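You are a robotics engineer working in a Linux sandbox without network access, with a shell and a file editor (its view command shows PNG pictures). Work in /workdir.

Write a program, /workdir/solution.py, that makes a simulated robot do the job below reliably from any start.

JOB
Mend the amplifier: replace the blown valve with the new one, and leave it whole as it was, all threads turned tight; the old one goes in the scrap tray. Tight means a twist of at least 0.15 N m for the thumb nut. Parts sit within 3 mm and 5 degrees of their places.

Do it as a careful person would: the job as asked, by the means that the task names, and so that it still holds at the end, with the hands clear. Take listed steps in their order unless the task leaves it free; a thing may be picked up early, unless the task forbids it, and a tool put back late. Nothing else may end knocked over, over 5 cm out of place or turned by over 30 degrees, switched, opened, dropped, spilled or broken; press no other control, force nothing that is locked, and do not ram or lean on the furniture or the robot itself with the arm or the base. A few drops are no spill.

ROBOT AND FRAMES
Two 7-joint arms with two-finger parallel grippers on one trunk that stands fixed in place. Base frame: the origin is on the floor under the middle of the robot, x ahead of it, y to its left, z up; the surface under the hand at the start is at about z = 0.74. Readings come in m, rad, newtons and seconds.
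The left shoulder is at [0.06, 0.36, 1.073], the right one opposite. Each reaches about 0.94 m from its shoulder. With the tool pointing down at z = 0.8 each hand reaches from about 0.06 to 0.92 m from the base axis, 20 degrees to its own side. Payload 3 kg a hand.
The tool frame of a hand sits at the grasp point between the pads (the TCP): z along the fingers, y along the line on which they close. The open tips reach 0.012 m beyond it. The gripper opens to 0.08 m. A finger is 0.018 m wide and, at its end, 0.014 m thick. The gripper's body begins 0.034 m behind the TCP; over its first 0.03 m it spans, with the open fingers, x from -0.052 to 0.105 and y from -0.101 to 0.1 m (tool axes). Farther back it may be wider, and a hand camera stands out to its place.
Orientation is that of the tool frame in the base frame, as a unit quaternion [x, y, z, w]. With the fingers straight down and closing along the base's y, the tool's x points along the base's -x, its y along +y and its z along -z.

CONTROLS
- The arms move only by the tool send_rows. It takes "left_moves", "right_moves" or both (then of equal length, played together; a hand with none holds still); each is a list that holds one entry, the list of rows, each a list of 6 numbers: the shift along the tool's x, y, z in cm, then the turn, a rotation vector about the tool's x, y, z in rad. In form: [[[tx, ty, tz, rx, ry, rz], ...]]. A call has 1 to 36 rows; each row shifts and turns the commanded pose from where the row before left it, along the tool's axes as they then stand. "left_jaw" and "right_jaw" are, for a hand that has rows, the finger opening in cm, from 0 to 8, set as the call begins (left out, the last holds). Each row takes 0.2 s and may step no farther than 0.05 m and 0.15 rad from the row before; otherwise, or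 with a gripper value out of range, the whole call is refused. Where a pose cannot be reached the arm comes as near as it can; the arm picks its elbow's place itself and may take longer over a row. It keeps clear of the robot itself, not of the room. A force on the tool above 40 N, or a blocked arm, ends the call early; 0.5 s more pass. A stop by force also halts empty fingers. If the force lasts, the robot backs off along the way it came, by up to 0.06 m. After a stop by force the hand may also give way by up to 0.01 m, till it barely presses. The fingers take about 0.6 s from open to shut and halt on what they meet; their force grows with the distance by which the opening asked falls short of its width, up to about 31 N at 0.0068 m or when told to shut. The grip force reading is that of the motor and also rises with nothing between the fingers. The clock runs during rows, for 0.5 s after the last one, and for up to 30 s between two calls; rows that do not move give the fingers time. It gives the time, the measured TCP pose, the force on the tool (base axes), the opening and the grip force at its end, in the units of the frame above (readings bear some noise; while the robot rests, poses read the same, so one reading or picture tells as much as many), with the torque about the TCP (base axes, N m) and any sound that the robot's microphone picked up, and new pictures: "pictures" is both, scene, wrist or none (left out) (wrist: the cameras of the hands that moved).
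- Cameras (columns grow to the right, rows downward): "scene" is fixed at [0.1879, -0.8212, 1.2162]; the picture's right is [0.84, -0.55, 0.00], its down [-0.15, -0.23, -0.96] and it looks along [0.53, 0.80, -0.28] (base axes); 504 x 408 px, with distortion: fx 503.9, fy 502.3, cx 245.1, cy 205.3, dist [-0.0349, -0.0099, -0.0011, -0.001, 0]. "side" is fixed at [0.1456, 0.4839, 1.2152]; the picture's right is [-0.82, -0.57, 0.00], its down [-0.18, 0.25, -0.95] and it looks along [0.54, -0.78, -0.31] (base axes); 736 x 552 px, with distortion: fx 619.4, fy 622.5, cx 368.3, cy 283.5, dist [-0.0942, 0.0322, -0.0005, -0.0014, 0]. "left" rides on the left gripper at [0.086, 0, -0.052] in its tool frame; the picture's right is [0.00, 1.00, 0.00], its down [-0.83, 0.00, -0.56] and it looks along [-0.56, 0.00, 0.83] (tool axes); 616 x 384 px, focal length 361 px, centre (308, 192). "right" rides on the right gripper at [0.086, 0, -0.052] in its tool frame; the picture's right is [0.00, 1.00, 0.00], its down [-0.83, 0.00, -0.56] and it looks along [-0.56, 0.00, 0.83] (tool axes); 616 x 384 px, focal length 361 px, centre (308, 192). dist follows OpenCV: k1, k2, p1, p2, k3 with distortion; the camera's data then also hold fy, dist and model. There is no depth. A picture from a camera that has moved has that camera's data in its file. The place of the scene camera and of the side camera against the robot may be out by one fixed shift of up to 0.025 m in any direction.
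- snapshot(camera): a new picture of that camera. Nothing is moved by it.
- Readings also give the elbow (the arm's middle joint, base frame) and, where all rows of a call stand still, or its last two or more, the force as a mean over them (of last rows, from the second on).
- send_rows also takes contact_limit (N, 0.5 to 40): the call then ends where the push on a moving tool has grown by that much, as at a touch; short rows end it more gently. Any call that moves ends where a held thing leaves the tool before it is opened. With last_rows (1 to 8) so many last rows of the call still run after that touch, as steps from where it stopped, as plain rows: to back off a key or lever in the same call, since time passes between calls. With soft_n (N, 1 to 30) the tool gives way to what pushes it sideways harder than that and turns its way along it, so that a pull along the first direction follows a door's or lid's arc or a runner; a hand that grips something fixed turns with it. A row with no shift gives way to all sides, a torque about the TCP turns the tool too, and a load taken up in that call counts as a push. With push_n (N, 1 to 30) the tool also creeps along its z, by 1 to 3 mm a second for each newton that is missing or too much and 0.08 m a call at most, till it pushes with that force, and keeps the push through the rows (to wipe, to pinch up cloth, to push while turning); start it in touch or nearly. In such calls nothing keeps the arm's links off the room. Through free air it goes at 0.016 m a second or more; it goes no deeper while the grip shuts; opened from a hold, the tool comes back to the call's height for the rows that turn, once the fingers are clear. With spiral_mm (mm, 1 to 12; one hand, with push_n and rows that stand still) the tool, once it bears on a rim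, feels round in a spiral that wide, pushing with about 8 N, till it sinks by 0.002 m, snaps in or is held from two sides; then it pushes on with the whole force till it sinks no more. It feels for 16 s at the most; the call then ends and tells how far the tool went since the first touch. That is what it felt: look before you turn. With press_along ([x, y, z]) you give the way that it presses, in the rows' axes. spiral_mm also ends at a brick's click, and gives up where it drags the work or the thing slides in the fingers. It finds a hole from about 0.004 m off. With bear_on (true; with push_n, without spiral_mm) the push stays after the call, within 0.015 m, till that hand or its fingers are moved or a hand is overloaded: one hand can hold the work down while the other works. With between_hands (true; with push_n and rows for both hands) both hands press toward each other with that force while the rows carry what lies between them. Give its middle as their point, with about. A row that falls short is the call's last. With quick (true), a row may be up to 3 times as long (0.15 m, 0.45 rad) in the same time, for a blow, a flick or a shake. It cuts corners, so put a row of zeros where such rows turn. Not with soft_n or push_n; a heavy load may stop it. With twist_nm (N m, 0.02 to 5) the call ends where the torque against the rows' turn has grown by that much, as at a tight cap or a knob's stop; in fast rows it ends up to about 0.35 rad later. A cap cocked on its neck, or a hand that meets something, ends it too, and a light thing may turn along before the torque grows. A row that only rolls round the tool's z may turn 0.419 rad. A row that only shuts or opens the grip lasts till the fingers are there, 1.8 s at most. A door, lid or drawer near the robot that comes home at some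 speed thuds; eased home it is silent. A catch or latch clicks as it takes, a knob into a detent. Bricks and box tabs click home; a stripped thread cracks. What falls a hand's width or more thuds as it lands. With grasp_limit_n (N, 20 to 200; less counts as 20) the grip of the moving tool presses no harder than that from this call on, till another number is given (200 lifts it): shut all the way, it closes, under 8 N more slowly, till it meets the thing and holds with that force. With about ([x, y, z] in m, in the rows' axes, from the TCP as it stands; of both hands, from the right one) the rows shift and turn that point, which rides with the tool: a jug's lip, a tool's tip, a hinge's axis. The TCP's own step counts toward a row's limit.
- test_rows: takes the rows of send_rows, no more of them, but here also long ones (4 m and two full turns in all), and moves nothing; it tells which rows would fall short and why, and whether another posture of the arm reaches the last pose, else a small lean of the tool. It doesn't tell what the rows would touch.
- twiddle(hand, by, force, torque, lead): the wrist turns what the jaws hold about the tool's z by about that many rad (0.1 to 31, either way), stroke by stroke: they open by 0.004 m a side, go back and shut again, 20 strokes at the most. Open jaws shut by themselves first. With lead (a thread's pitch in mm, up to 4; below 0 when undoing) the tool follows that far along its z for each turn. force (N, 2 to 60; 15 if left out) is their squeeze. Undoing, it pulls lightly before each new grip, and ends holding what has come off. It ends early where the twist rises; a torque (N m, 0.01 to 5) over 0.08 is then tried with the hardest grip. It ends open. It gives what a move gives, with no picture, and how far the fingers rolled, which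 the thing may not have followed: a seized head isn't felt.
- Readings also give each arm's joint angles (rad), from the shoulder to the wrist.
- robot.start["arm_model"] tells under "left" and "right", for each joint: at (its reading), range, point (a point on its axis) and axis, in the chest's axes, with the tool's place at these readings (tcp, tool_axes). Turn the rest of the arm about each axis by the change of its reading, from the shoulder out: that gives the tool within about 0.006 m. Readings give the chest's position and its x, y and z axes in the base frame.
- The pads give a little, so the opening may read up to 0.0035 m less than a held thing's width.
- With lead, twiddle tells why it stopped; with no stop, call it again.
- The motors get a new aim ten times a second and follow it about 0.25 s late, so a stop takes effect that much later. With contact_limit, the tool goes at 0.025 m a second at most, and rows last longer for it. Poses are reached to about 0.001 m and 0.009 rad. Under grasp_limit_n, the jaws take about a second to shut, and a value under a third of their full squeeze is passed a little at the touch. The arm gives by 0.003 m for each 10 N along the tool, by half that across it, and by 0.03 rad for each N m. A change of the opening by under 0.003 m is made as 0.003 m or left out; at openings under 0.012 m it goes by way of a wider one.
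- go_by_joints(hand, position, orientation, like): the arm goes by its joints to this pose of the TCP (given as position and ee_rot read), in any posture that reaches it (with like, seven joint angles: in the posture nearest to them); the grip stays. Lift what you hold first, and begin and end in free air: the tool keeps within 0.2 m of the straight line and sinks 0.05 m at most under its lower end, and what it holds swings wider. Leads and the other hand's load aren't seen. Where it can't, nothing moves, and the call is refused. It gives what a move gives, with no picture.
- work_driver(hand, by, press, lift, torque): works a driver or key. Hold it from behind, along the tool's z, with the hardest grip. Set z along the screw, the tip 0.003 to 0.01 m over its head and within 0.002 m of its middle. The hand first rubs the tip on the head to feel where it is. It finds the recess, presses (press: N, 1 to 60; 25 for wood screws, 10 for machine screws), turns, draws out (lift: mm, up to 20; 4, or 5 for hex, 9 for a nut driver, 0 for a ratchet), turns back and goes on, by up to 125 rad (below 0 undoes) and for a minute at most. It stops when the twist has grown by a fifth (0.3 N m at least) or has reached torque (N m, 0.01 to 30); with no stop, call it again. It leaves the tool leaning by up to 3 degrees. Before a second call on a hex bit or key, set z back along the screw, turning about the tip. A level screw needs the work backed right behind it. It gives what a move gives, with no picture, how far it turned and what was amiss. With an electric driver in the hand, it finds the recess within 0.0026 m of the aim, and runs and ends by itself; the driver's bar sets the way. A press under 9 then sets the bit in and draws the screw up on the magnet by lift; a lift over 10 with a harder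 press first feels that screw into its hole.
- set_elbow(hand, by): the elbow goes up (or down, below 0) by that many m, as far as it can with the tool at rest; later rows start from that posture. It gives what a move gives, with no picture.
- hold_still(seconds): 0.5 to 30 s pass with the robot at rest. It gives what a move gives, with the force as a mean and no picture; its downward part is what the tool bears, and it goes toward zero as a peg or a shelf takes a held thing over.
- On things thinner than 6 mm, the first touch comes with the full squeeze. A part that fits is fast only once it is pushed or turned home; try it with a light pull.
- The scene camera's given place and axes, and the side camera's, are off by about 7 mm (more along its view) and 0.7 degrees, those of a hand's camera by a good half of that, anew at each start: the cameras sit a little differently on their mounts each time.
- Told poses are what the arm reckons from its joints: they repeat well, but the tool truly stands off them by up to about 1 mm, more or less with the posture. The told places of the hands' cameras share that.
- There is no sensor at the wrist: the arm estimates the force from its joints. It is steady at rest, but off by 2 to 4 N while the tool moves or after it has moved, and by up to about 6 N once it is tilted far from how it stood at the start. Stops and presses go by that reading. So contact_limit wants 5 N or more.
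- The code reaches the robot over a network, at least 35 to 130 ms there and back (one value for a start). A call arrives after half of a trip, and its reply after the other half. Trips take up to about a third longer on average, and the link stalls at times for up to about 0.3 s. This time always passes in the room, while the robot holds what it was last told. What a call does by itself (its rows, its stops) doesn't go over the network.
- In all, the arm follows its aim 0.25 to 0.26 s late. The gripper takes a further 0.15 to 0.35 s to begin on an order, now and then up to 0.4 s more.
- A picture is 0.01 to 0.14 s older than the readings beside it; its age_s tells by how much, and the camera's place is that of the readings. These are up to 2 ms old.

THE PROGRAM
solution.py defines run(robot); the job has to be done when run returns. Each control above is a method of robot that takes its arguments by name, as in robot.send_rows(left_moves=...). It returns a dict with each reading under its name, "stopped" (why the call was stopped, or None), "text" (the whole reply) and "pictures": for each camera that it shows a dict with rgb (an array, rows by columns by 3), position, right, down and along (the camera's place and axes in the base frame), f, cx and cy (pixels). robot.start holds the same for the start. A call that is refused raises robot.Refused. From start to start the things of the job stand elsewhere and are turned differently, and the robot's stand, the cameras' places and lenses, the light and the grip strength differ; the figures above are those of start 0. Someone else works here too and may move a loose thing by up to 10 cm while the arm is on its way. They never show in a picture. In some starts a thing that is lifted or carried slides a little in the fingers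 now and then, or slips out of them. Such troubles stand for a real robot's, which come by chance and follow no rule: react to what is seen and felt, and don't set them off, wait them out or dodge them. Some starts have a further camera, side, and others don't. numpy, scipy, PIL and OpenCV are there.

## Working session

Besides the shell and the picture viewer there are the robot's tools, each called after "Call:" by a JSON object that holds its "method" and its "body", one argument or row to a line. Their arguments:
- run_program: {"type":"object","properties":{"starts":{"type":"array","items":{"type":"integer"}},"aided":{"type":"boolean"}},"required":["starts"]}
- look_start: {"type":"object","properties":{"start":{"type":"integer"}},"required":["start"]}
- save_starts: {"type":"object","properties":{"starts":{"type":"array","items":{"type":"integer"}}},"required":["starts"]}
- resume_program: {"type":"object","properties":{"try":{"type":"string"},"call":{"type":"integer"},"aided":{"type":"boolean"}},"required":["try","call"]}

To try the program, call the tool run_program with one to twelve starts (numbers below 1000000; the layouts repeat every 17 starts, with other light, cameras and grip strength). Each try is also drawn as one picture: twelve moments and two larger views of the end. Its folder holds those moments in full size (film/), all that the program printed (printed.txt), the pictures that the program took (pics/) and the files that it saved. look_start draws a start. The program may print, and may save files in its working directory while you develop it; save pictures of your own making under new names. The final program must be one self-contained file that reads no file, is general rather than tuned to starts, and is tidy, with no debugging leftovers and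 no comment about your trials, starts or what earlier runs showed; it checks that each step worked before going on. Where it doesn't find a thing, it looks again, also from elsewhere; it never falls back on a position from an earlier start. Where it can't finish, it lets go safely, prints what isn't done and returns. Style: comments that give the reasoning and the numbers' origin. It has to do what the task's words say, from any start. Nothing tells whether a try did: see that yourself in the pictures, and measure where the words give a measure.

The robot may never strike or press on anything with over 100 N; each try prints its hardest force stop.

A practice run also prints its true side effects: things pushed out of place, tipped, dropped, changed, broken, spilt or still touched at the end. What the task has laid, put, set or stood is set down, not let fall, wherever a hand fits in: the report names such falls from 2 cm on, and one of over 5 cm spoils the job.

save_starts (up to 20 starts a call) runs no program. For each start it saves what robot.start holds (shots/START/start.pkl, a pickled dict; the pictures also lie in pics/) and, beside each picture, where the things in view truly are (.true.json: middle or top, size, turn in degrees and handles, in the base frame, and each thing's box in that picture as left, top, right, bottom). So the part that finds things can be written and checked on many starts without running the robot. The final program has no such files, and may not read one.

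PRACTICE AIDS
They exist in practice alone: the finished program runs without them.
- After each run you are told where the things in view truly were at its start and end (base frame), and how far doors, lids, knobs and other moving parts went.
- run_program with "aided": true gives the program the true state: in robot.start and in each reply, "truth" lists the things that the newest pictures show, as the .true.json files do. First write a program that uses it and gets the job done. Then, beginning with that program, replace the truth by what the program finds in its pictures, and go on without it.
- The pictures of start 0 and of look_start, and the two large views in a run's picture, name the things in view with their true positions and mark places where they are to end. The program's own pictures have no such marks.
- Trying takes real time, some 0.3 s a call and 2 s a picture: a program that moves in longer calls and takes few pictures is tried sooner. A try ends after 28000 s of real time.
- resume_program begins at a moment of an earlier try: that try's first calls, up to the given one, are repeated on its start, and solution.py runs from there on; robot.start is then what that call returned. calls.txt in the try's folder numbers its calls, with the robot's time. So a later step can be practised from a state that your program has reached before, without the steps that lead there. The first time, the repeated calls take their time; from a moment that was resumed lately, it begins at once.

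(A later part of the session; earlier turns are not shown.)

View /workdir/v/o.png

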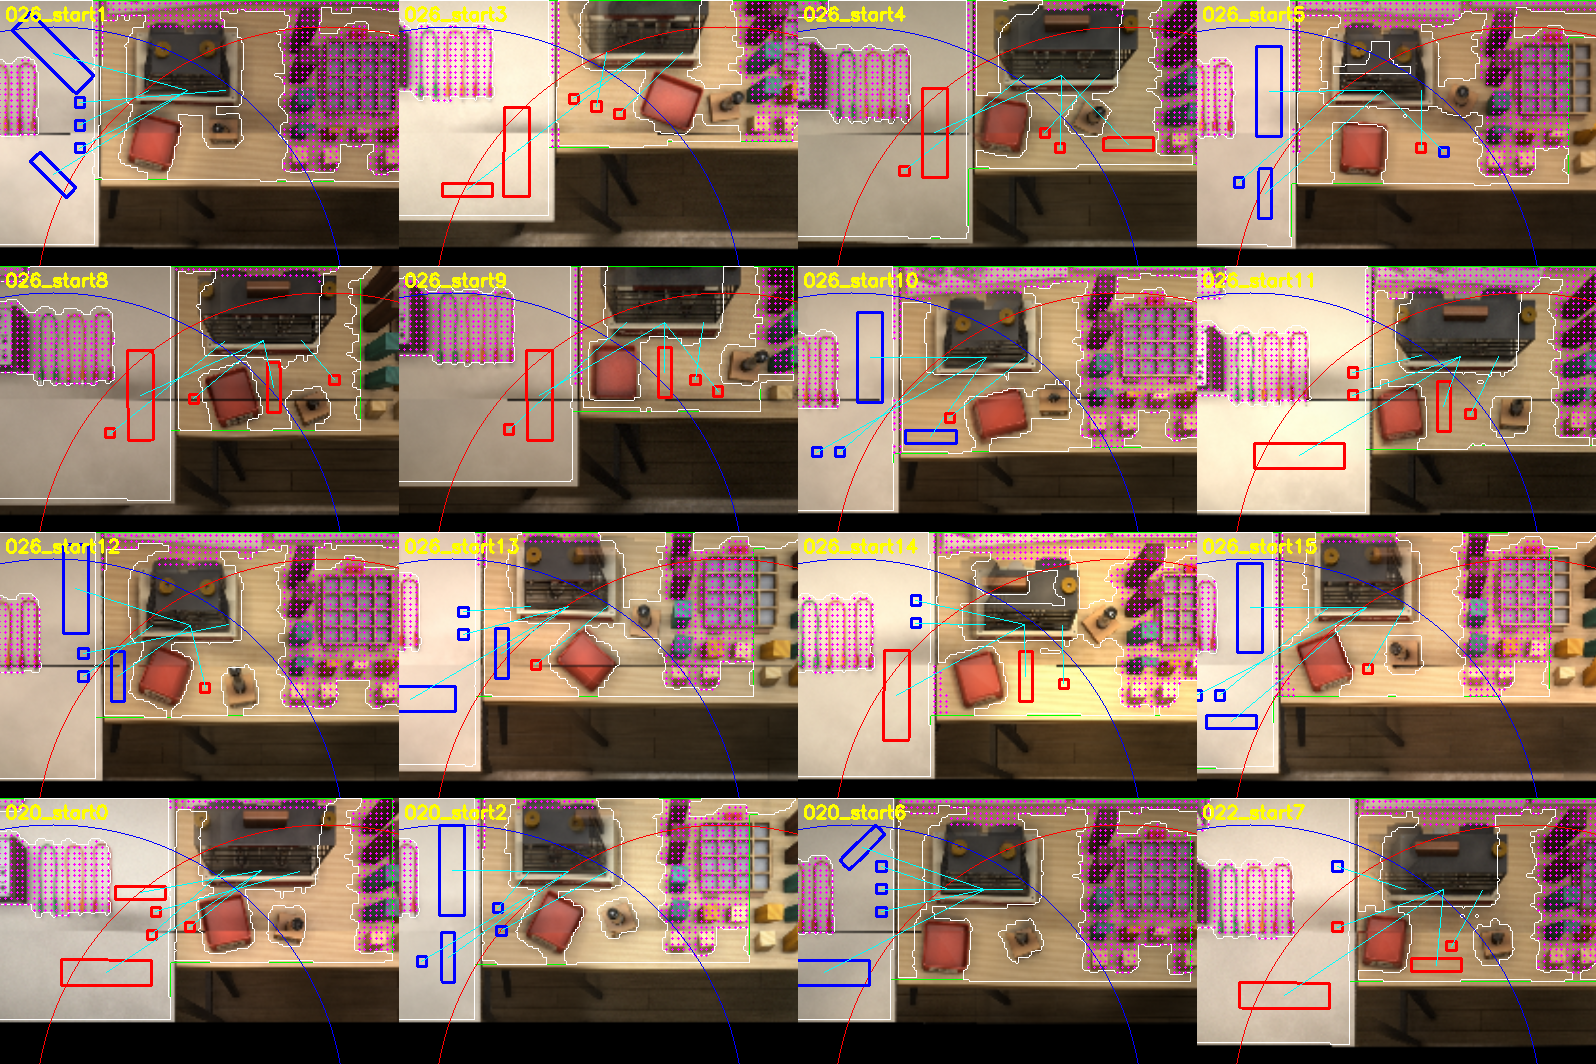

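```bash
cd /workdir; ls; wc -l main.py; cat solution.py; sed -n 1,420p main.py
```

```text
__pycache__
dev.py
e1.py
e2.py
e3.py
e4.py
e5.py
e6.py
e7.py
ed.py
exp2.py
exp3.py
exp4.py
exp_slip.py
geo.py
job_part.py
lg.sh
lib.py
main.py
main_020.py
main_022.py
main_026.py
main_030.py
main_031.py
marks.pkl
marks2.pkl
motion.py
mount0.npy
pics
reach.py
rep.sh
runs
sheet.py
shots
slips.py
solution.py
start0
summ.py
t1.py
t10.py
t11.py
t12.py
t13.py
t14.py
t15.py
t16.py
t17.py
t18.py
t19.py
t2.py
t20.py
t21.py
t22.py
t23.py
t24.py
t25.py
t26.py
t27.py
t28.py
t29.py
t3.py
t30.py
t31.py
t32.py
t33.py
t34.py
t4.py
t5.py
t6.py
t7.py
t8.py
t9.py
t_cal.py
t_col.py
t_faces.py
t_free.py
t_m0.py
t_o.py
t_sp.py
v
vision.py
wrap.py
1597 main.py
import sys; sys.path.insert(0,'/workdir')
import wrap
wrap.DROP=0.3
from wrap import run
"""Replace an amplifier's blown valve, in the order that its leaflet gives.

Off come the two cage nuts, the cage, the retainer's nut and the retainer; the valve with the white
top is laid in the scrap tray; the spare goes in with its mark to the front; all goes back on.
Lengths are in m, angles in rad. The parts' sizes are their own; every place is found in pictures.
"""
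import contextlib
import functools
import itertools
import math

import cv2
import numpy as np
from scipy.optimize import least_squares
from scipy.spatial.transform import Rotation

PI = math.pi
UP = np.array([0.0, 0.0, 1.0])
DOWN = np.diag([-1.0, 1.0, -1.0])  # the tool's axes with the fingers down, closing along y
CAMERA = np.array([0.086, 0, -0.052])  # in the tool's frame

# The amplifier. Its frame lies on the bench under the middle of the cage, its front towards -x.
BENCH = 0.74
FRONT = -0.041
CHASSIS_TOP = 0.050
CAGE_TOP = 0.175
RETAINER_SEAT = 0.140
VALVE_SEAT = 0.0515  # where the spigot of a seated valve ends
STUD_Y = 0.101
SOCKET_Y = 0.045
THREAD = 0.006  # six turns of thread, under 4 mm of plain tip
PITCH = 0.001
TRAY_FLOOR = 0.004
SPARE_FOOT = BENCH + 0.008  # the spigot hangs in the holder's hole

NEAR, REACH = 0.33, 0.77  # level distances from a shoulder, fingers down, with 3 cm in hand
ELBOW_HEIGHT = 1.35  # with the upper arm about upright
WRIST_MIDDLE = -0.785  # of the last joint's range
STROKE = 4.7  # leaves that joint 0.5 rad at either end
TRIES = 6  # for each step


class Trouble(Exception):
    """A step did not work out."""


class Slipped(Exception):
    """The part is no longer between the fingers."""


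# ---------------------------------------------------------------------------- geometry

def turn(vector):
    return Rotation.from_rotvec(vector).as_matrix()


def rz(angle):
    return turn([0, 0, angle])


def wrap(angle, period=2 * PI):
    return (angle + period / 2) % period - period / 2


def at(xy, z):
    return np.array([xy[0], xy[1], z], float)


def apart(a, b):
    """Level distance."""
    return math.hypot(a[0] - b[0], a[1] - b[1])


def ramp(x, zero, one):
    return np.clip((x - zero) / (one - zero), 0, 1).astype(np.float32)


class Pose:
    """A place and a set of axes; called on points, it takes them into the outer frame."""

    def __init__(self, p=(0, 0, 0), R=np.eye(3)):
        self.p, self.R = np.array(p, float), R

    def __call__(self, points):
        return self.p + np.asarray(points) @ self.R.T

    def __matmul__(self, other):
        return Pose(self(other.p), self.R @ other.R)

    def inv(self):
        return Pose(-self.R.T @ self.p, self.R.T)

    def nudged(self, six):
        return self @ Pose(six[:3], turn(six[3:]))

    def ahead(self, distance):
        return self @ Pose((0, 0, distance))

    def raised(self, height):
        return Pose(self.p + height * UP, self.R)

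    def level(self, z):
        return Pose(at(self.p, z), self.R)

    def turned(self, angle):
        return Pose(self.p, rz(angle) @ self.R)

    def turn_to(self, other):
        return Rotation.from_matrix(self.R.T @ other.R).as_rotvec()

    @property
    def yaw(self):
        return math.atan2(-self.R[0, 1], self.R[1, 1])

    @property
    def tilt(self):
        return math.acos(min(1.0, abs(self.R[2, 2])))


def tool(p, yaw, lean=0.0):
    """At yaw 0 the camera is on the robot's side; a lean lifts the camera's side."""
    return Pose(p, rz(yaw) @ turn([0, lean, 0]) @ DOWN)


def watching(target, yaw, distance, slant=0.59):
    """The upright tool pose whose camera sees the target this far off the plumb line (0.59: its axis)."""
    pose = tool((0, 0, 0), yaw)
    sight = np.array([-math.sin(slant), 0, math.cos(slant)])
    return Pose(target - pose(CAMERA + distance * sight), pose.R)


def outline(width, length, r=0.0, centre=(0, 0), step=0.002):
    """Evenly spaced points round a rectangle with corners of radius r."""
    points = []
    for k, (sx, sy) in enumerate(((1, 1), (-1, 1), (-1, -1), (1, -1))):
        a = (k + np.linspace(0, 1, 16)) * PI / 2
        points += zip(sx * (width / 2 - r) + r * np.cos(a), sy * (length / 2 - r) + r * np.sin(a))
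    points = np.array(points + points[:1])
    run = np.r_[0, np.cumsum(np.linalg.norm(np.diff(points, axis=0), axis=1))]
    n = 4 * round(run[-1] / step / 4)
    return np.stack([np.interp((np.arange(n) + 0.5) * run[-1] / n, run, c) for c in points.T], 1) + centre


def circle(diameter, centre=(0, 0), step=0.002):
    return outline(diameter, diameter, diameter / 2, centre, step)


def block(width, length, top, centre=(0, 0)):
    """Points that fill an upright block, 1 cm apart, for keeping the gripper off it."""
    axes = [np.linspace(a, b, 1 + math.ceil((b - a) / 0.01))
            for a, b in ((-width / 2, width / 2), (-length / 2, length / 2), (0, top))]
    return np.stack(np.meshgrid(*axes), -1).reshape(-1, 3) + at(centre, 0)


# ---------------------------------------------------------------------------- seeing

class View:
    """A hand camera's picture, with the camera's place put right by its measured mounting error."""

    def __init__(self, picture, mount):
        self.rgb = picture["rgb"].astype(np.float32)
        self.told = Pose(picture["position"], np.array([picture[k] for k in ("right", "down", "along")]).T)
        self.camera = self.told.nudged(mount)
        self.f, self.centre = picture["f"], np.array([picture["cx"], picture["cy"]])
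        # Ratios of the channels do not change with the light's strength.
        logs = np.log(cv2.GaussianBlur(self.rgb, (0, 0), 1) + 3)
        self.rg, self.gb = logs[..., 0] - logs[..., 1], logs[..., 1] - logs[..., 2]
        self.light = np.exp(logs[..., 1])
        self.usable = np.ones_like(self.light)

    def hide(self, points):
        """Leave out the part of the picture that a thing with these corners covers."""
        hull = cv2.convexHull(np.round(self.project(points)).astype(np.int32))
        cv2.fillConvexPoly(self.usable, hull, 0)

    def project(self, points):
        q = (np.asarray(points) - self.camera.p) @ self.camera.R
        return self.centre + self.f * q[..., :2] / np.maximum(q[..., 2:], 1e-3)

    def sample(self, image, pixels):
        grid = np.asarray(pixels, np.float32)
        if grid.ndim == 2:
            return self.sample(image, grid[None])[0]
        return cv2.remap(image, grid[..., 0], grid[..., 1], cv2.INTER_LINEAR)


def brass(view):
    """Brass has far less blue than green (log ratio near 1.1; the wooden bench has 0.35)."""
    return ramp(view.gb - 0.5 * view.rg, 0.22, 0.4)


def red(view):
    return ramp(view.rg - view.gb, 0.1, 0.3)


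def dark_grey(view):
    return ramp(view.light, 160, 110) * ramp(view.rg + view.gb, 0.6, 0.4)


def beech(view):
    return ramp(view.rg, 0.15, 0.27) * ramp(view.rg, 0.65, 0.55) * ramp(view.gb, 0.8, 0.6) * ramp(view.light, 35, 55)


class Face:
    """The flat top of a thing: its outline and holes at a height over its foot, and its colour."""

    def __init__(self, height, colour, period, cell, *loops, edges=None):
        self.height, self.colour, self.period, self.cell, self.loops = height, colour, period, cell, loops
        self.edges = edges or (lambda eye: (self.points, self.tangents))  # as seen from a place
        xy = np.vstack(loops)
        along = np.vstack([np.roll(loop, -1, 0) - np.roll(loop, 1, 0) for loop in loops])
        self.points = np.c_[xy, np.full(len(xy), height)]
        self.tangents = np.c_[along / np.linalg.norm(along, axis=1, keepdims=True), np.zeros(len(xy))]
        self.radius = np.linalg.norm(xy, axis=1).max()

    def kernels(self, yaw):
        """Templates for the colour within and for the edges' direction (as doubled angles)."""
        k, R = math.ceil(self.radius / self.cell) + 1, rz(yaw)[:2, :2]
        inside, cos, sin = np.zeros((3, 2 * k + 1, 2 * k + 1), np.float32)
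        cv2.fillPoly(inside, [np.round(loop @ R.T / self.cell + k)[:, ::-1].astype(np.int32) for loop in self.loops], 1)
        cells = tuple(np.round(self.points[:, :2] @ R.T / self.cell + k).astype(int).T)
        a = 2 * (np.arctan2(self.tangents[:, 1], self.tangents[:, 0]) + yaw)
        np.add.at(cos, cells, -np.cos(a) / len(a))
        np.add.at(sin, cells, -np.sin(a) / len(a))
        return inside / inside.sum(), cos, sin


def rim(diameter, z, eye=None):
    """The points and tangents of a level circle, or only of its part that faces the eye."""
    a = np.linspace(0, 2 * PI, round(3000 * diameter), endpoint=False)
    if eye is not None:
        a = math.atan2(eye[1], eye[0]) + np.linspace(-1.2, 1.2, 25)
    out = np.stack([np.cos(a), np.sin(a), 0 * a], 1)
    return diameter / 2 * out + z * UP, np.cross(UP, out)


def joined(*edges):
    return tuple(np.vstack(x) for x in zip(*edges))


# A nut is a knurled head 10 mm thick on a boss 4 mm high; one that has fallen may lie boss up.
HEAD, BOSS, HOLE = 0.0246, 0.014, 0.0064
NUT = Face(0.014, brass, 0, 0.001, circle(HEAD, step=0.001), circle(HOLE, step=0.001),
           edges=lambda eye: joined(rim(HEAD, 0.014), rim(HOLE, 0.014), rim(HEAD, 0.004, eye)))
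UPTURNED = Face(0.010, brass, 0, 0.001, circle(HEAD, step=0.001),
                edges=lambda eye: joined(rim(HEAD, 0.010), rim(HOLE, 0.014), rim(BOSS, 0.014), rim(HEAD, 0, eye)))
CAGE = Face(0.125, dark_grey, PI, 0.003, outline(0.066, 0.236, step=0.003),
            *(circle(0.007, (0, y)) for y in (-STUD_Y, STUD_Y)))
RETAINER = Face(0.008, red, PI, 0.002, outline(0.034, 0.132), circle(0.007),
                *(circle(0.023, (0, y)) for y in (-SOCKET_Y, SOCKET_Y)))
TRAY = Face(0.035, red, PI, 0.003, outline(0.13, 0.11, 0.012, step=0.003))
HOLDER = Face(0.022, beech, PI / 2, 0.002, outline(0.07, 0.07, 0.002))
DOME = np.array([0, 0, 0.078])  # the middle of a valve's top, which is a half ball
GLASS_R, BASE_R = 0.0143, 0.016


def valve_edges(eye):
    """What stands out of a valve whose glass is clear: its base with a lip, a mica disc, and its top."""
    towards = math.atan2(eye[1], eye[0])
    parts = [rim(2 * r, z, eye) for r, z in ((BASE_R - 0.0003, 0.0148), (BASE_R, 0.0338), (GLASS_R, 0.0745), (GLASS_R, DOME[2]))]
    graze = math.acos(min(1.0, BASE_R / max(apart(eye, DOME), 1e-6)))
    for a in (towards - graze, towards + graze):
        side = [[BASE_R * math.cos(a), BASE_R * math.sin(a), z] for z in np.linspace(0.017, 0.034, 12)]
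        parts.append((np.array(side), np.tile(UP, (12, 1))))
    sight = (DOME - eye) / np.linalg.norm(DOME - eye)
    across = np.cross(sight, UP)
    across /= np.linalg.norm(across)
    a = np.linspace(0, PI, 36)[:, None]
    out = across * np.cos(a) + np.cross(across, sight) * np.sin(a)
    return joined(*parts, (DOME + GLASS_R * out, np.cross(sight, out)))


def held_cage_edges(eye):
    """From the hand only the plate's long sides show, and the foot of the handle's near end."""
    x = np.linspace(-0.004, 0.004, 16)
    end = np.stack([x, np.full(16, math.copysign(0.033, eye[1])), np.full(16, CAGE.height)], 1)
    near = (CAGE.points[:, 1] * np.sign(eye[1]) > -0.005) & (abs(CAGE.points[:, 1]) < 0.075)
    return np.vstack([CAGE.points[near], end]), np.vstack([CAGE.tangents[near], np.tile([1.0, 0, 0], (16, 1))])


def nearest_edges(view, points, tangents, reach):
    """For each point of a model, the plainest edge within reach pixels across it."""
    pixels = view.project(points)
    along = view.project(points + 1e-4 * tangents) - pixels
    along /= np.linalg.norm(along, axis=1, keepdims=True) + 1e-12
    normal = along[:, ::-1] * [1, -1]
    steps = np.arange(-reach - 1.5, reach + 1.6, 0.5)
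    line = pixels[:, None] + steps[:, None] * normal[:, None]
    profile = sum(view.sample(view.rgb, line + k * along[:, None]) for k in (-1, 0, 1)) / 3
    slope = np.linalg.norm(profile[:, 4:] - profile[:, :-4], axis=2)
    steps, before, peak, after = steps[3:-3], slope[:, :-2], slope[:, 1:-1], slope[:, 2:]
    peak = peak * (peak >= before) * (peak > after)
    best = np.arange(len(peak)), np.argmax(peak * np.exp(-0.5 * (steps / reach) ** 2), 1)
    before, peak, after = before[best], peak[best], after[best]
    offset = steps[best[1]] + 0.25 * np.clip((before - after) / np.minimum(before - 2 * peak + after, -1e-6), -1, 1)
    seen = np.minimum(view.sample(view.usable, line[:, 0]), view.sample(view.usable, line[:, -1])) > 0.99
    # Steps of under 3 grey levels are grain; from 20 on an edge is beyond doubt.
    return pixels + offset[:, None] * normal, normal, seen * ramp(peak, 3, 20), seen


def fit(views, edges, frame, play, local=Pose(), reaches=(5, 3, 2)):
    """Lay a model's edges on the pictures' by shifting and turning its frame.

    play says how far each of the six motions is to be expected (0: not at all). The pose that
    is returned has support: the share of its edge points that the picture bears out.
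    """
    play = np.array(play, float)
    basis = np.diag(play)[play > 0]
    x = np.zeros(len(basis))
    for reach in reaches:
        pose = frame.nudged(x @ basis) @ local
        models = [(view, *edges(pose.inv()(view.camera.p))) for view in views]
        matches = [nearest_edges(view, pose(points), tangents @ pose.R.T, reach) for view, points, tangents in models]
        pixels, normal, weight, seen = map(np.concatenate, zip(*matches))

        def miss(x):
            moved = frame.nudged(x @ basis) @ local
            return ((np.vstack([view.project(moved(points)) for view, points, _ in models]) - pixels) * normal).sum(1)

        error = miss(x)
        J = np.stack([(miss(x + 1e-3 * d) - error) * 1e3 for d in np.eye(len(x))], 1)
        for _ in range(4):
            w = weight / (1 + (error / (0.3 * reach)) ** 2)
            step = -np.linalg.solve(J.T * w @ J + np.eye(len(x)), J.T * w @ error + x)
            x, error = x + step, error + J @ step
    pose = frame.nudged(x @ basis) @ local
    pose.support = (weight * (abs(error) < 1.2)).sum() / max(seen.sum(), 0.5 * len(seen))
    return pose


def search(view, face, centre, radius, count=4):
    """Poses of a face whose thing stands at centre's height within radius of it, the best first.

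    The picture is redrawn as seen from straight above at the face's height, where the face has
    its true size and shape from whatever side the camera looks.
    """
    n = round((radius + face.radius) / face.cell) + 3
    axis = np.arange(-n, n + 1) * face.cell
    X, Y = np.meshgrid(axis + centre[0], axis + centre[1], indexing="ij")
    pixels = view.project(np.stack([X, Y, np.full_like(X, centre[2] + face.height)], -1))
    seen = cv2.erode(view.sample(view.usable, pixels), np.ones((3, 3)))
    top = cv2.GaussianBlur(view.sample(view.rgb, pixels), (0, 0), 0.8)
    gx, gy = cv2.Sobel(top, -1, 0, 1) / 4, cv2.Sobel(top, -1, 1, 0) / 4
    xx, yy, xy = (gx * gx).sum(2), (gy * gy).sum(2), (gx * gy).sum(2)
    weight = seen / (xx + yy + 14 ** 2)  # all edges well over 14 grey levels count alike
    maps = view.sample(face.colour(view), pixels) * seen, (xx - yy) * weight, 2 * xy * weight
    best, yaws = np.zeros((2, *seen.shape))
    for yaw in np.arange(0, face.period, 1.5 * face.cell / face.radius) if face.period else [0]:
        kernels = face.kernels(yaw)
        colour, cos, sin, shown = (cv2.filter2D(m, -1, k, borderType=cv2.BORDER_CONSTANT)
                                   for m, k in zip((*maps, seen), (*kernels, kernels[0])))
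        score = colour * (cos + sin) / np.maximum(shown, 0.65) ** 2  # a third may be out of sight
        yaws[score > best] = yaw
        best = np.maximum(best, score)
    best[np.hypot(X - centre[0], Y - centre[1]) > radius] = 0
    found = []
    for _ in range(count):
        i = np.unravel_index(best.argmax(), best.shape)
        if best[i] < (0.25 if face.period else 0.4):  # the large things are often partly hidden
            break
        pose = fit([view], face.edges, Pose((X[i], Y[i], centre[2]), rz(yaws[i])),
                   (0.01, 0.01, 0, 0, 0, 0.1 * bool(face.period)))
        pose.score, pose.face = best[i], face
        if pose.support > 0.5:
            found.append(pose)
        best[np.hypot(X - X[i], Y - Y[i]) < face.radius] = 0
    return found


def search_oblong(view, face, was, radius, slide=0.096):
    """The pose of an oblong face within radius of where it was, or None.

    Three quarters of a long outline still fit when it is shifted along its length, so places up to
    slide farther off must fit worse. From close by too little may show for the search, but enough
    for the edges.
    """
    found = search(view, face, was.p, radius + slide)
    found += [fit([view], face.edges, was @ Pose((0, y, 0)), (0.002, 0.002, 0, 0, 0, 0.02), reaches=(8, 5, 3, 2))
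              for y in np.arange(-slide, slide + 0.004, 0.008)]
    best = max(found, key=lambda pose: pose.support - min(2 * apart(pose.p, was.p), 0.08))
    if best.support < 0.4 or apart(best.p, was.p) > radius:
        return None
    return Pose(best.p, rz(was.yaw + wrap(best.yaw - was.yaw, PI)))  # a half turn looks the same


def on_front(y, z):
    """A grid of points on the amplifier's front, which bears a dark red panel in a pale frame."""
    return np.array([(FRONT, a, b) for a in y for b in z])


# Points on the panel's upper half, which shows over the tray, and round it; crowded at its ends.
PANEL = on_front([-0.121, -0.115, *np.linspace(-0.11, 0.11, 7), 0.115, 0.121], (0.024, 0.04))
FRAME = np.vstack([on_front(np.linspace(-0.12, 0.12, 9), [0.049]), on_front((-0.137, -0.13, 0.13, 0.137), (0.024, 0.04))])


def panel_edges(eye):
    """The panel's upper edge, and the sides of the chassis' top as far back as the cage's middle."""
    sides = [(x, y, CHASSIS_TOP) for x in np.linspace(FRONT + 0.004, 0, 10) for y in (-0.134, 0.134)]
    return np.vstack([on_front(np.linspace(-0.12, 0.12, 30), [0.043]), sides]), np.repeat(np.eye(3)[[1, 0]], (30, 20), 0)


def search_panel(views, was):
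    """The amplifier's frame by its panel, within 0.12 m and 30 degrees of where it was, or None."""
    colours = [red(view) for view in views]
    shifts = np.array(list(itertools.product(np.arange(-0.12, 0.121, 0.003), repeat=2))) @ np.eye(3)[:2]

    def redness(points):
        return np.mean([view.sample(colour, view.project(points + shifts[:, None])) for view, colour in zip(views, colours)], (0, 2))

    guesses = []
    for pose in map(was.turned, np.radians(np.arange(-30, 31, 2))):
        score = redness(pose(PANEL)) - redness(pose(FRAME))
        guesses.append((score.max(), Pose(pose.p + shifts[score.argmax()], pose.R)))
    score, guess = max(guesses, key=lambda g: g[0])
    for view in views:  # with redness stressed, the chassis' edge 3 pixels off is not taken for the panel's
        view.rgb = np.dstack([view.rgb, 400 * ramp(view.rg - view.gb, 0, 0.6)])
    pose = fit(views, panel_edges, guess, (0.005, 0.005, 0, 0, 0, 0.05), reaches=(6, 4, 3, 2))
    pose.score = score
    return pose if score > 0.4 and pose.support > 0.65 else None
```

```bash
cd /workdir; sed -n 420,830p main.py
```

```text
def dome_light(view, valve):
    """The middling brightness of a valve's top; a mirror's few highlights do not count."""
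    spots = np.vstack([circle(d) for d in (0.006, 0.012, 0.018)])
    return float(np.median(view.sample(view.light, view.project(valve(DOME) + spots @ view.camera.R.T[:2]))))


def upright_valve(view, guess):
    return fit([view], valve_edges, guess, (0.005, 0.005, 0, 0, 0, 0), reaches=(8, 5, 3, 2))


def search_spare(view, centre, radius):
    """Holders in which a valve with a dark top stands."""
    found = []
    for holder in search(view, HOLDER, at(centre, BENCH), radius, count=8):
        valve = upright_valve(view, holder.level(SPARE_FOOT))
        wood = np.median(view.sample(view.light, view.project(holder(HOLDER.points * [0.85, 0.85, 1]))))
        if valve.support > 0.5 and apart(valve.p, holder.p) < 0.008 and dome_light(view, valve) < 0.7 * wood:
            valve.score = holder.score * valve.support
            found.append(valve)
    return sorted(found, key=lambda pose: -pose.score)


def mark_yaw(view, valve):
    """The valve's yaw by the white stripe on its base (0: stripe towards -x), or None."""
    eye = view.camera.p - valve.p
    a = math.atan2(eye[1], eye[0]) + np.radians(np.arange(-75, 76))
    rings = [valve.p + np.stack([BASE_R * np.cos(a), BASE_R * np.sin(a), 0 * a + z], 1) for z in (0.018, 0.021, 0.024, 0.027)]
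    # The stripe, 14 degrees wide, runs up the whole base, which a glint does not.
    light = np.min(view.sample(view.light, view.project(np.array(rings))), 0)
    flank = np.maximum(light[:-30], light[30:])
    i = int(np.argmax((light[15:-15] + 5) / (flank + 5)))
    if light[i + 15] + 5 < 1.2 * (flank[i] + 5):
        return None
    weight = np.maximum(light[i:i + 31] - (light[i + 15] + flank[i]) / 2, 0)
    return wrap(float(weight @ a[i:i + 31] / weight.sum()) + PI)


def bare_bench(view, X, Y):
    """Which cells of the bench's plane lie in a wide, even, bright stretch with nothing on it."""
    image = cv2.GaussianBlur(view.rgb, (0, 0), 2)  # wide enough to wipe out the wood's grain
    logs, grey = np.log(image + 25), image.mean(2)
    slope = np.sqrt((cv2.Sobel(logs, -1, 1, 0) ** 2 + cv2.Sobel(logs, -1, 0, 1) ** 2).max(2)) / 8
    even = (slope < 0.022) & (grey > 0.4 * np.percentile(grey, 80))  # the floor is far darker
    even = cv2.erode(even * view.usable, np.ones((3, 3)))
    cells = view.sample(even, view.project(np.stack([X, Y, np.full_like(X, BENCH)], -1))) > 0.99
    cells = cv2.morphologyEx(cells.astype(np.uint8), cv2.MORPH_OPEN, np.ones((4, 4), np.uint8))
    _, labels, stats, _ = cv2.connectedComponentsWithStats(cells, connectivity=4)
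    wide = stats[:, cv2.CC_STAT_AREA] * (X[1, 0] - X[0, 0]) ** 2 > 0.008  # more than a loose thing's top
    return wide[labels] & (labels > 0)


# ---------------------------------------------------------------------------- moving

# The gripper as boxes in the tool's frame: its body, the camera and the plug opposite, and the wrist.
GRIPPER = np.array([[(-0.028, -0.102, -0.10), (0.028, 0.102, -0.034)],
                    [(-0.052, -0.025, -0.11), (0.105, 0.025, -0.036)],
                    [(-0.050, -0.050, -0.28), (0.050, 0.050, -0.100)]])


class Hand:
    """One arm: straight moves to absolute poses, moves till touch, and its camera."""

    def __init__(self, robot, readings, name):
        self.robot, self.readings, self.name = robot, readings, name
        self.side = 1 if name == "left" else -1
        self.shoulder = (0.06, 0.36 * self.side)
        self.rest = tool((0.3, 0.62 * self.side, 1.15), 0)
        self.aim = self.pose  # rows count from the commanded pose, so it is kept track of
        self.mount = np.zeros(6)  # the camera's error on its mount
        self.amp = None  # the amplifier's frame as this arm reckons it
        self.panel = None  # where this camera sees the panel in that frame
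        self.load = None

    def read(self, key):
        return self.readings[f"{self.name}_{key}"]

    @property
    def pose(self):
        return Pose(self.read("position"), Rotation.from_quat(self.read("ee_rot")).as_matrix())

    def call(self, control, **arguments):
        reply = getattr(self.robot, control)(**arguments)
        self.readings.update(reply)
        return reply

    def look(self, past_load=True):
        view = View(self.call("snapshot", camera=self.name)["pictures"][self.name], self.mount)
        half = self.read("opening") / 2
        for side in (1, -1):
            finger = itertools.product((-0.012, 0.012), (side * (half - 0.001), side * (half + 0.026)), (-0.03, 0.013))
            view.hide(self.pose(list(finger)))
        if self.load and past_load:
            view.hide((self.pose @ self.load.held)(self.load.solid))
        return view

    def distance(self, p):
        return apart(p, self.shoulder)

    def bearing(self, p):
        return math.atan2(p[1] - self.shoulder[1], p[0] - self.shoulder[0])

    def easy_yaw(self, p):
        """The tool's yaw at which the last joint stands in its middle."""
        return self.bearing(p) + self.side * WRIST_MIDDLE

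    def send(self, rows, jaw=None, free=False, **options):
        """Play rows; free says that nothing is touched, so the measured pose tells the aim."""
        if jaw is not None:
            options[f"{self.name}_jaw"] = 100 * jaw
        for first in range(0, len(rows), 36):
            batch, start = np.array(rows[first:first + 36], float), self.aim
            for row in batch:
                self.aim = self.aim.nudged(row * [0.01, 0.01, 0.01, 1, 1, 1])
            reply = self.call("send_rows", **{f"{self.name}_moves": [batch.tolist()]}, **options)
            pose, way = self.pose, self.aim.p - start.p
            if "row's line" in (reply["stopped"] or "") and way @ way > 1e-12:
                self.aim = Pose(start.p + way * (way @ (pose.p - start.p)) / (way @ way), self.aim.R)
            elif reply["stopped"] or "push_n" in options:
                self.aim = pose
            elif free:  # small differences are mostly the joints' friction, large ones a row that fell short
                shift, twist = self.aim.inv()(pose.p), self.aim.turn_to(pose)
                self.aim = self.aim.nudged(np.r_[shift * (1 if np.linalg.norm(shift) > 0.003 else 0.4),
                                                 twist * (1 if np.linalg.norm(twist) > 0.025 else 0.4)])
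            if self.load and self.read("opening") < self.load.width - 0.005:
                part, self.load = self.load, None
                part.pose, part.lost = self.pose @ part.held, True
                raise Slipped(f"the {part.name} slipped out of the fingers")
            if reply["stopped"]:
                break
        return reply

    @staticmethod
    def line(start, goal, step):
        twist, way = start.turn_to(goal), goal.p - start.p
        n = max(1, math.ceil(max(np.linalg.norm(way) / step, np.linalg.norm(twist) / 0.145)))
        return [np.r_[100 * way @ start.R @ turn(twist * i / n) / n, twist / n] for i in range(n)]

    @staticmethod
    def rolls(angle):
        n = math.ceil(abs(angle) / 0.41)
        return [[0, 0, 0, 0, 0, angle / n] for _ in range(n)]

    def routes(self, goal, step):
        """Ways to a pose; an upright tool may turn either way round, the wrist's easier way first."""
        start, change = self.aim, wrap(goal.yaw - self.aim.yaw)
        if abs(change) < 0.3 or max(start.tilt, goal.tilt) > 0.3:
            yield self.line(start, goal, step)
        if max(start.tilt, goal.tilt) > 0.3:
            return
        swing = self.easy_yaw(goal.p) - self.easy_yaw(start.p)
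        wrist = self.read("joint angles")[6] - WRIST_MIDDLE
        most = min(2.5, 0.14 * np.linalg.norm(goal.p - start.p) / step)
        for angle in sorted(change + 2 * PI * np.arange(-1, 2), key=lambda a: abs(wrist + self.side * (a - swing)))[:2]:
            rest = angle - np.clip(angle, -most, most)
            yield self.rolls(-rest) + self.line(start @ Pose(R=rz(-rest)), goal, step)
            yield self.line(start, goal @ Pose(R=rz(rest)), step) + self.rolls(-rest)

    def in_reach(self, rows):
        rows = np.array(rows[:36], float).tolist()
        return "every row is in reach" in self.robot.test_rows(**{f"{self.name}_moves": [rows]})["text"]

    def route(self, goal, step=0.045):
        return next((rows for rows in self.routes(goal, step) if len(rows) < 3 or self.in_reach(rows)), None)

    def swing(self, goal):
        """Go by the joints, into the posture that has the elbow straight up.

        Along rows the elbow drifts till a joint meets its end, and the arm's errors drift with it.
        """
        wrist = WRIST_MIDDLE + self.side * wrap(goal.yaw - self.easy_yaw(goal.p))
        with contextlib.suppress(self.robot.Refused):  # rows may still get there
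            self.call("go_by_joints", hand=self.name, position=goal.p.tolist(),
                      orientation=Rotation.from_matrix(goal.R).as_quat().tolist(),
                      like=[-self.side * self.bearing(goal.p), 0.2, 0, 1.8, 0, 1.5, wrist])
            self.aim = self.pose

    def move(self, goal, step=0.045, jaw=None, exact=False):
        """Go through free air and make sure of arriving; exact takes out the last half millimetre."""
        stopped = self.send(self.route(goal, step) or next(self.routes(goal, step)), jaw, free=True)["stopped"]
        for _ in range(3):
            off, askew = np.linalg.norm(goal.p - self.pose.p), np.linalg.norm(self.pose.turn_to(goal))
            if stopped or off < (0.0005 if exact else 0.003) and askew < (0.005 if exact else 0.03):
                break
            if exact:
                self.aim = self.pose
            stopped = self.send(next(self.routes(goal, step)), free=True)["stopped"]
        if stopped or np.linalg.norm(goal.p - self.pose.p) > 0.004 or np.linalg.norm(self.pose.turn_to(goal)) > 0.05:
            raise Trouble(f"the {self.name} hand did not get to {goal.p.round(3)}: {stopped or 'out of reach'}")

    def travel(self, goal, jaw=None, exact=False, via=None):
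        """Up, across over the tallest thing (the cage's handle, 0.2 m) with 2 cm to spare, and down.

        A load goes in straight lines where it can; a way by the joints may sag by 5 cm, so it starts higher.
        """
        safe = BENCH + 0.22 + (self.load.hang if self.load else 0.012)
        if apart(goal.p, self.aim.p) > 0.02 or np.linalg.norm(self.aim.turn_to(goal)) > 0.2:
            high, top = safe + 0.04, goal.level(max(safe, goal.p[2]))
            self.rise(safe if self.load else high)
            if via is not None:
                self.move(Pose(at(via, safe), self.aim.R))
            if not (self.load and self.route(top)):
                self.rise(high)
                self.swing(goal.level(max(high, goal.p[2])))
            self.move(top, jaw=jaw)
            if goal.p[2] >= safe and not exact:
                return
        if goal.p[2] < self.aim.p[2] - 0.005 and goal.p[2] < safe:
            if self.lower(goal, step=0.01, limit=10) > 0.005:
                self.move(self.aim.level(safe), 0.02)
                raise Trouble(f"something is in the way at {goal.p.round(3)}")
        self.move(goal, 0.02, jaw, exact)

    def rise(self, z):
        if self.aim.p[2] < z - 0.004:
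            self.move(self.aim.level(z), 0.03)

    def lower(self, goal, beyond=0.0, step=0.002, limit=6):
        """Go down to a pose, or by beyond past it, till a touch; tells how far above it that ends.

        The force reading wanders by some 4 N in motion, so an early stop is tried once more.
        """
        for _ in range(2):
            stopped = self.send(self.line(self.aim, goal.raised(-beyond), step), contact_limit=limit)["stopped"]
            if not stopped or self.pose.p[2] - goal.p[2] < 0.003:
                break
            self.send(self.line(self.aim, self.aim.raised(0.002), step))
        return self.pose.p[2] - goal.p[2]

    def shift(self, height):
        return self.send(self.line(self.aim, self.aim.raised(height), 0.002))

    def push(self, force, seconds=2.0, **options):
        return self.send([[0] * 6] * round(seconds / 0.2), push_n=force, **options)

    def grip(self, opening):
        self.send([[0] * 6], opening)
        return self.read("opening")

    def clearance(self, pose, opening, points):
        """How far the gripper and the wrist stay from the points, at this pose and with the fingers this wide."""
        fingers = np.array([[(-0.01, y - 0.008, -0.034), (0.01, y + 0.008, 0.012)]
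                            for y in (-opening / 2 - 0.008, opening / 2 + 0.008)])
        local, elbow = pose.inv()(points), pose.inv()(at(self.shoulder, ELBOW_HEIGHT))
        gaps = [np.linalg.norm(np.maximum(np.maximum(low - local, local - high), 0), axis=1) for low, high in [*GRIPPER, *fingers]]
        # The last joint but one is a drum that lies crosswise on the elbow's side (its place: from arm_model).
        x, y, z = (local @ rz(math.atan2(elbow[1], elbow[0])) - [0.088, 0, -0.207]).T
        gaps.append(np.hypot(np.maximum(np.hypot(x, z) - 0.052, 0), np.maximum(abs(y) - 0.12, 0)))
        return np.min(gaps, initial=1.0)


# ---------------------------------------------------------------------------- the job

class Part:
    """A thing of the job: how it looks, how it is gripped, and where it is."""

    def __init__(self, name, face, solid, grip=0.0, width=0.0, yaws=(), edges=None, clear=0.025):
        self.name, self.face, self.solid = name, face, solid
        self.held_edges = edges
        self.grip, self.width, self.yaws = grip, width, yaws  # the TCP's height over the foot; yaws to grip at
        self.jaw = width + 0.02
        self.holds = [tool((0, 0, grip), 0)]  # the tool's poses against it, but for their yaw; the best first
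        self.top = solid[:, 2].max()
        self.hang = max(grip, 0.012)  # how far it, or the finger tips, reach below the TCP
        self.clear = clear  # the lift that frees it from its seat
        self.pose = None  # where it stands
        self.held = None  # its pose in the tool's frame
        self.seat = None  # where it belongs, in the amplifier's frame
        self.spot = None  # where it waits
        self.seated = False
        self.risen = 0.0  # how far up its thread a nut is
        self.lost = False

    @property
    def edges(self):
        """Those that show while it is held."""
        return self.held_edges or self.face.edges


def nut(name):
    part = Part(name, NUT, block(0.025, 0.025, 0.014), NUT.height, 0.024, np.arange(24) * PI / 12)
    # One that has come to lie close to a tall thing takes narrow fingers and a hand that leans
    # away, at most till the camera (-0.35) or the plug (0.7) is 1 cm over the bench.
    part.jaw = 0.037
    part.holds += [tool((0, 0, 0.017), 0, lean) for lean in (0.2, -0.2, -0.35, 0.45, 0.7)]
    return part


def valve(name):
    # The glass has flats 22.5 degrees apart; gripped across two of them it does not twist.
    # On a diagonal the gripper clears the studs, and no stud hides the valve from the camera.
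    return Part(name, None, block(0.03, 0.03, 0.092), 0.075, 0.0275, np.radians([45, -45, 135, -135]), valve_edges)


# The chassis, the transformers behind the cage, and the three studs.
AMPLIFIER = np.vstack([block(0.158, 0.268, CHASSIS_TOP, (0.038, 0)), block(0.065, 0.18, 0.133, (0.077, 0)),
                       block(0.006, 0.006, 0.158), *(block(0.006, 0.006, 0.185, (0, y)) for y in (-STUD_Y, STUD_Y))])
CELL = 0.005  # of the bench's map


def least_under(field, solid, yaw):
    """For each cell of a map, its least value under a solid that stands there at this yaw."""
    foot = np.zeros((61, 61), np.uint8)
    foot[tuple(np.round(Pose(R=rz(yaw))(solid)[:, :2] / CELL).astype(int).T + 30)] = 1
    return cv2.erode(field.astype(np.float32), foot, borderValue=0)


class Job:
    def __init__(self, robot):
        self.failures = (Trouble, Slipped, robot.Refused)
        readings = dict(robot.start)
        self.hands = [Hand(robot, readings, name) for name in ("left", "right")]
        self.active = self.hands[0]
        self.cage_nuts = [nut("right cage nut"), nut("left cage nut")]
        self.retainer_nut = nut("retainer's nut")
        self.cage = Part("cage", CAGE, np.vstack([block(0.066, 0.236, 0.125), block(0.014, 0.066, 0.149)]),
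                         0.140, 0.014, (PI / 2, -PI / 2), held_cage_edges, clear=0.145)
        self.retainer = Part("retainer", RETAINER, block(0.034, 0.132, 0.008), 0.0125, 0.034, (PI / 2, -PI / 2))
        self.old, self.good, self.spare = valve("blown valve"), valve("good valve"), valve("new valve")
        tub = [p for p in block(0.13, 0.11, 0.035) if p[2] == 0 or abs(p[0]) > 0.06 or abs(p[1]) > 0.05]
        self.tray = Part("scrap tray", TRAY, np.array(tub))
        self.holder = Part("valve holder", HOLDER, block(0.07, 0.07, HOLDER.height))
        self.nuts = [*self.cage_nuts, self.retainer_nut]
        self.parts = [*self.nuts, self.cage, self.retainer, self.old, self.good, self.spare, self.tray, self.holder]
        for part, y, z in ((self.cage_nuts[0], -STUD_Y, CAGE_TOP), (self.cage_nuts[1], STUD_Y, CAGE_TOP),
                           (self.cage, 0, CHASSIS_TOP), (self.retainer, 0, RETAINER_SEAT),
                           (self.retainer_nut, 0, RETAINER_SEAT + RETAINER.height),
                           (self.old, -SOCKET_Y, VALVE_SEAT), (self.good, SOCKET_Y, VALVE_SEAT)):
            part.seat, part.seated = Pose((0, y, z)), True
        self.amp = None
        self.X, self.Y = np.meshgrid(np.arange(0.2, 0.9, CELL), np.arange(-0.7, 0.7, CELL), indexing="ij")
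        self.bare = np.zeros(self.X.shape, bool)
        self.inland = None  # each cell's distance from the bench's edge
        self.clutter = np.zeros((0, 3))
        self.doubts = []  # what is amiss but does not keep the amplifier from being closed

    # -- hands

    def use(self, hand):
        """One hand works at a time; the other waits out at its side."""
        for other in self.hands:
            if other is not hand and apart(other.pose.p, other.rest.p) > 0.02:
                other.travel(other.rest)
        self.active = hand
        return hand

    def nearest(self, *places):
        """Of the hands whose camera has been measured, the one that has to stretch least."""
        return min((hand for hand in self.hands if hand.amp), key=lambda hand: max(map(hand.distance, places)))

    def obstacles(self, *but):
        return np.vstack([self.amp(AMPLIFIER)] + [p.pose(p.solid) for p in self.parts if p.pose and p not in but])

    @staticmethod
    def grip_room(hand, grip, part, points):
        """The gripper's clearance in a grip from above; what lies under its tips is not in the way."""
        near = (points[:, 2] > grip.p[2] - 0.011) & (np.hypot(*(points - grip.p).T[:2]) < 0.2 + 0.2 * grip.tilt)
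        return hand.clearance(grip, part.jaw, points[near])

    def choose_grip(self, hand, part, *poses, holds=None):
        """The tool's pose against the part: clear of things at these poses, the first above all, with the wrist at ease."""
        known = self.obstacles(part)

        def merit(grip):
            grips = [pose @ grip for pose in poses]
            sure, unsure = ([min(0.012, self.grip_room(hand, g, part, p)) for g in grips] for p in (known, self.clutter))
            strain = max(abs(wrap(g.yaw - hand.easy_yaw(g.p))) for g in grips)
            return 2 * (sure[0] + min(sure)) + 0.5 * min(unsure) - 0.001 * strain - 0.01 * (strain > 2.6)

        choices = [max((Pose(R=rz(yaw - hold.yaw)) @ hold for yaw in part.yaws), key=merit) for hold in holds or part.holds]
        # What is taken for clutter may be flat, or a shadow; the hand goes down by feel.
        for points, grip in itertools.product((np.vstack([known, self.clutter]), known), choices):
            if self.grip_room(hand, poses[0] @ grip, part, points) > 0.002:
                return grip
        raise Trouble(f"there is no room for the gripper at the {part.name}")

    # -- the bench and the amplifier

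    def survey(self):
        """Find the amplifier by its two cage nuts, the tray, the spare, and bare bench."""
        best = {}
        for places in (((0.58, 0.17), (0.28, 0.22)), ((0.48, 0.0), (0.66, 0.3)), ((0.45, 0.45), (0.68, 0.1))):
            for hand, (x, y) in itertools.product(self.hands, places):
                self.use(hand).travel(tool((x, y * hand.side, 1.17), 0), jaw=0.08)
                view = hand.look()
                self.bare |= bare_bench(view, self.X, self.Y)
                middle = at((x + 0.15, y * hand.side), BENCH)
                for key, found in (("amplifier", self.search_amp(view, middle, 0.35)),
                                   ("tray", [t for t in search(view, TRAY, middle, 0.35) if t.score > 0.55]),
                                   ("spare", search_spare(view, middle, 0.35))):
                    if found and (key not in best or found[0].score > best[key].score):
                        best[key] = found[0]
            if len(best) == 3:
                self.amp, self.tray.pose, self.spare.pose = best["amplifier"], best["tray"], best["spare"]
                self.holder.pose = self.spare.pose.level(BENCH)
                return
        raise Trouble(f"of the amplifier, the tray and the spare, only these are to be seen: {sorted(best)}")

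    @staticmethod
    def amp_frame(a, b):
        """From the two cage nuts; the front is the side that faces the robot."""
        a, b = sorted((a, b), key=lambda p: p[1])
        return Pose(at((a + b) / 2, BENCH), rz(math.atan2(a[0] - b[0], b[1] - a[1])))

    def search_amp(self, view, centre, radius):
        """Pairs of nuts that lie as far apart as the studs, on a dark plate; a red panel speaks for them."""
        found = []
        for a, b in itertools.combinations(search(view, NUT, at(centre, BENCH + CAGE_TOP), radius, count=8), 2):
            amp = self.amp_frame(a.p, b.p)
            plate = view.project(amp(np.c_[outline(0.03, 0.15), np.full(180, CAGE_TOP)]))
```

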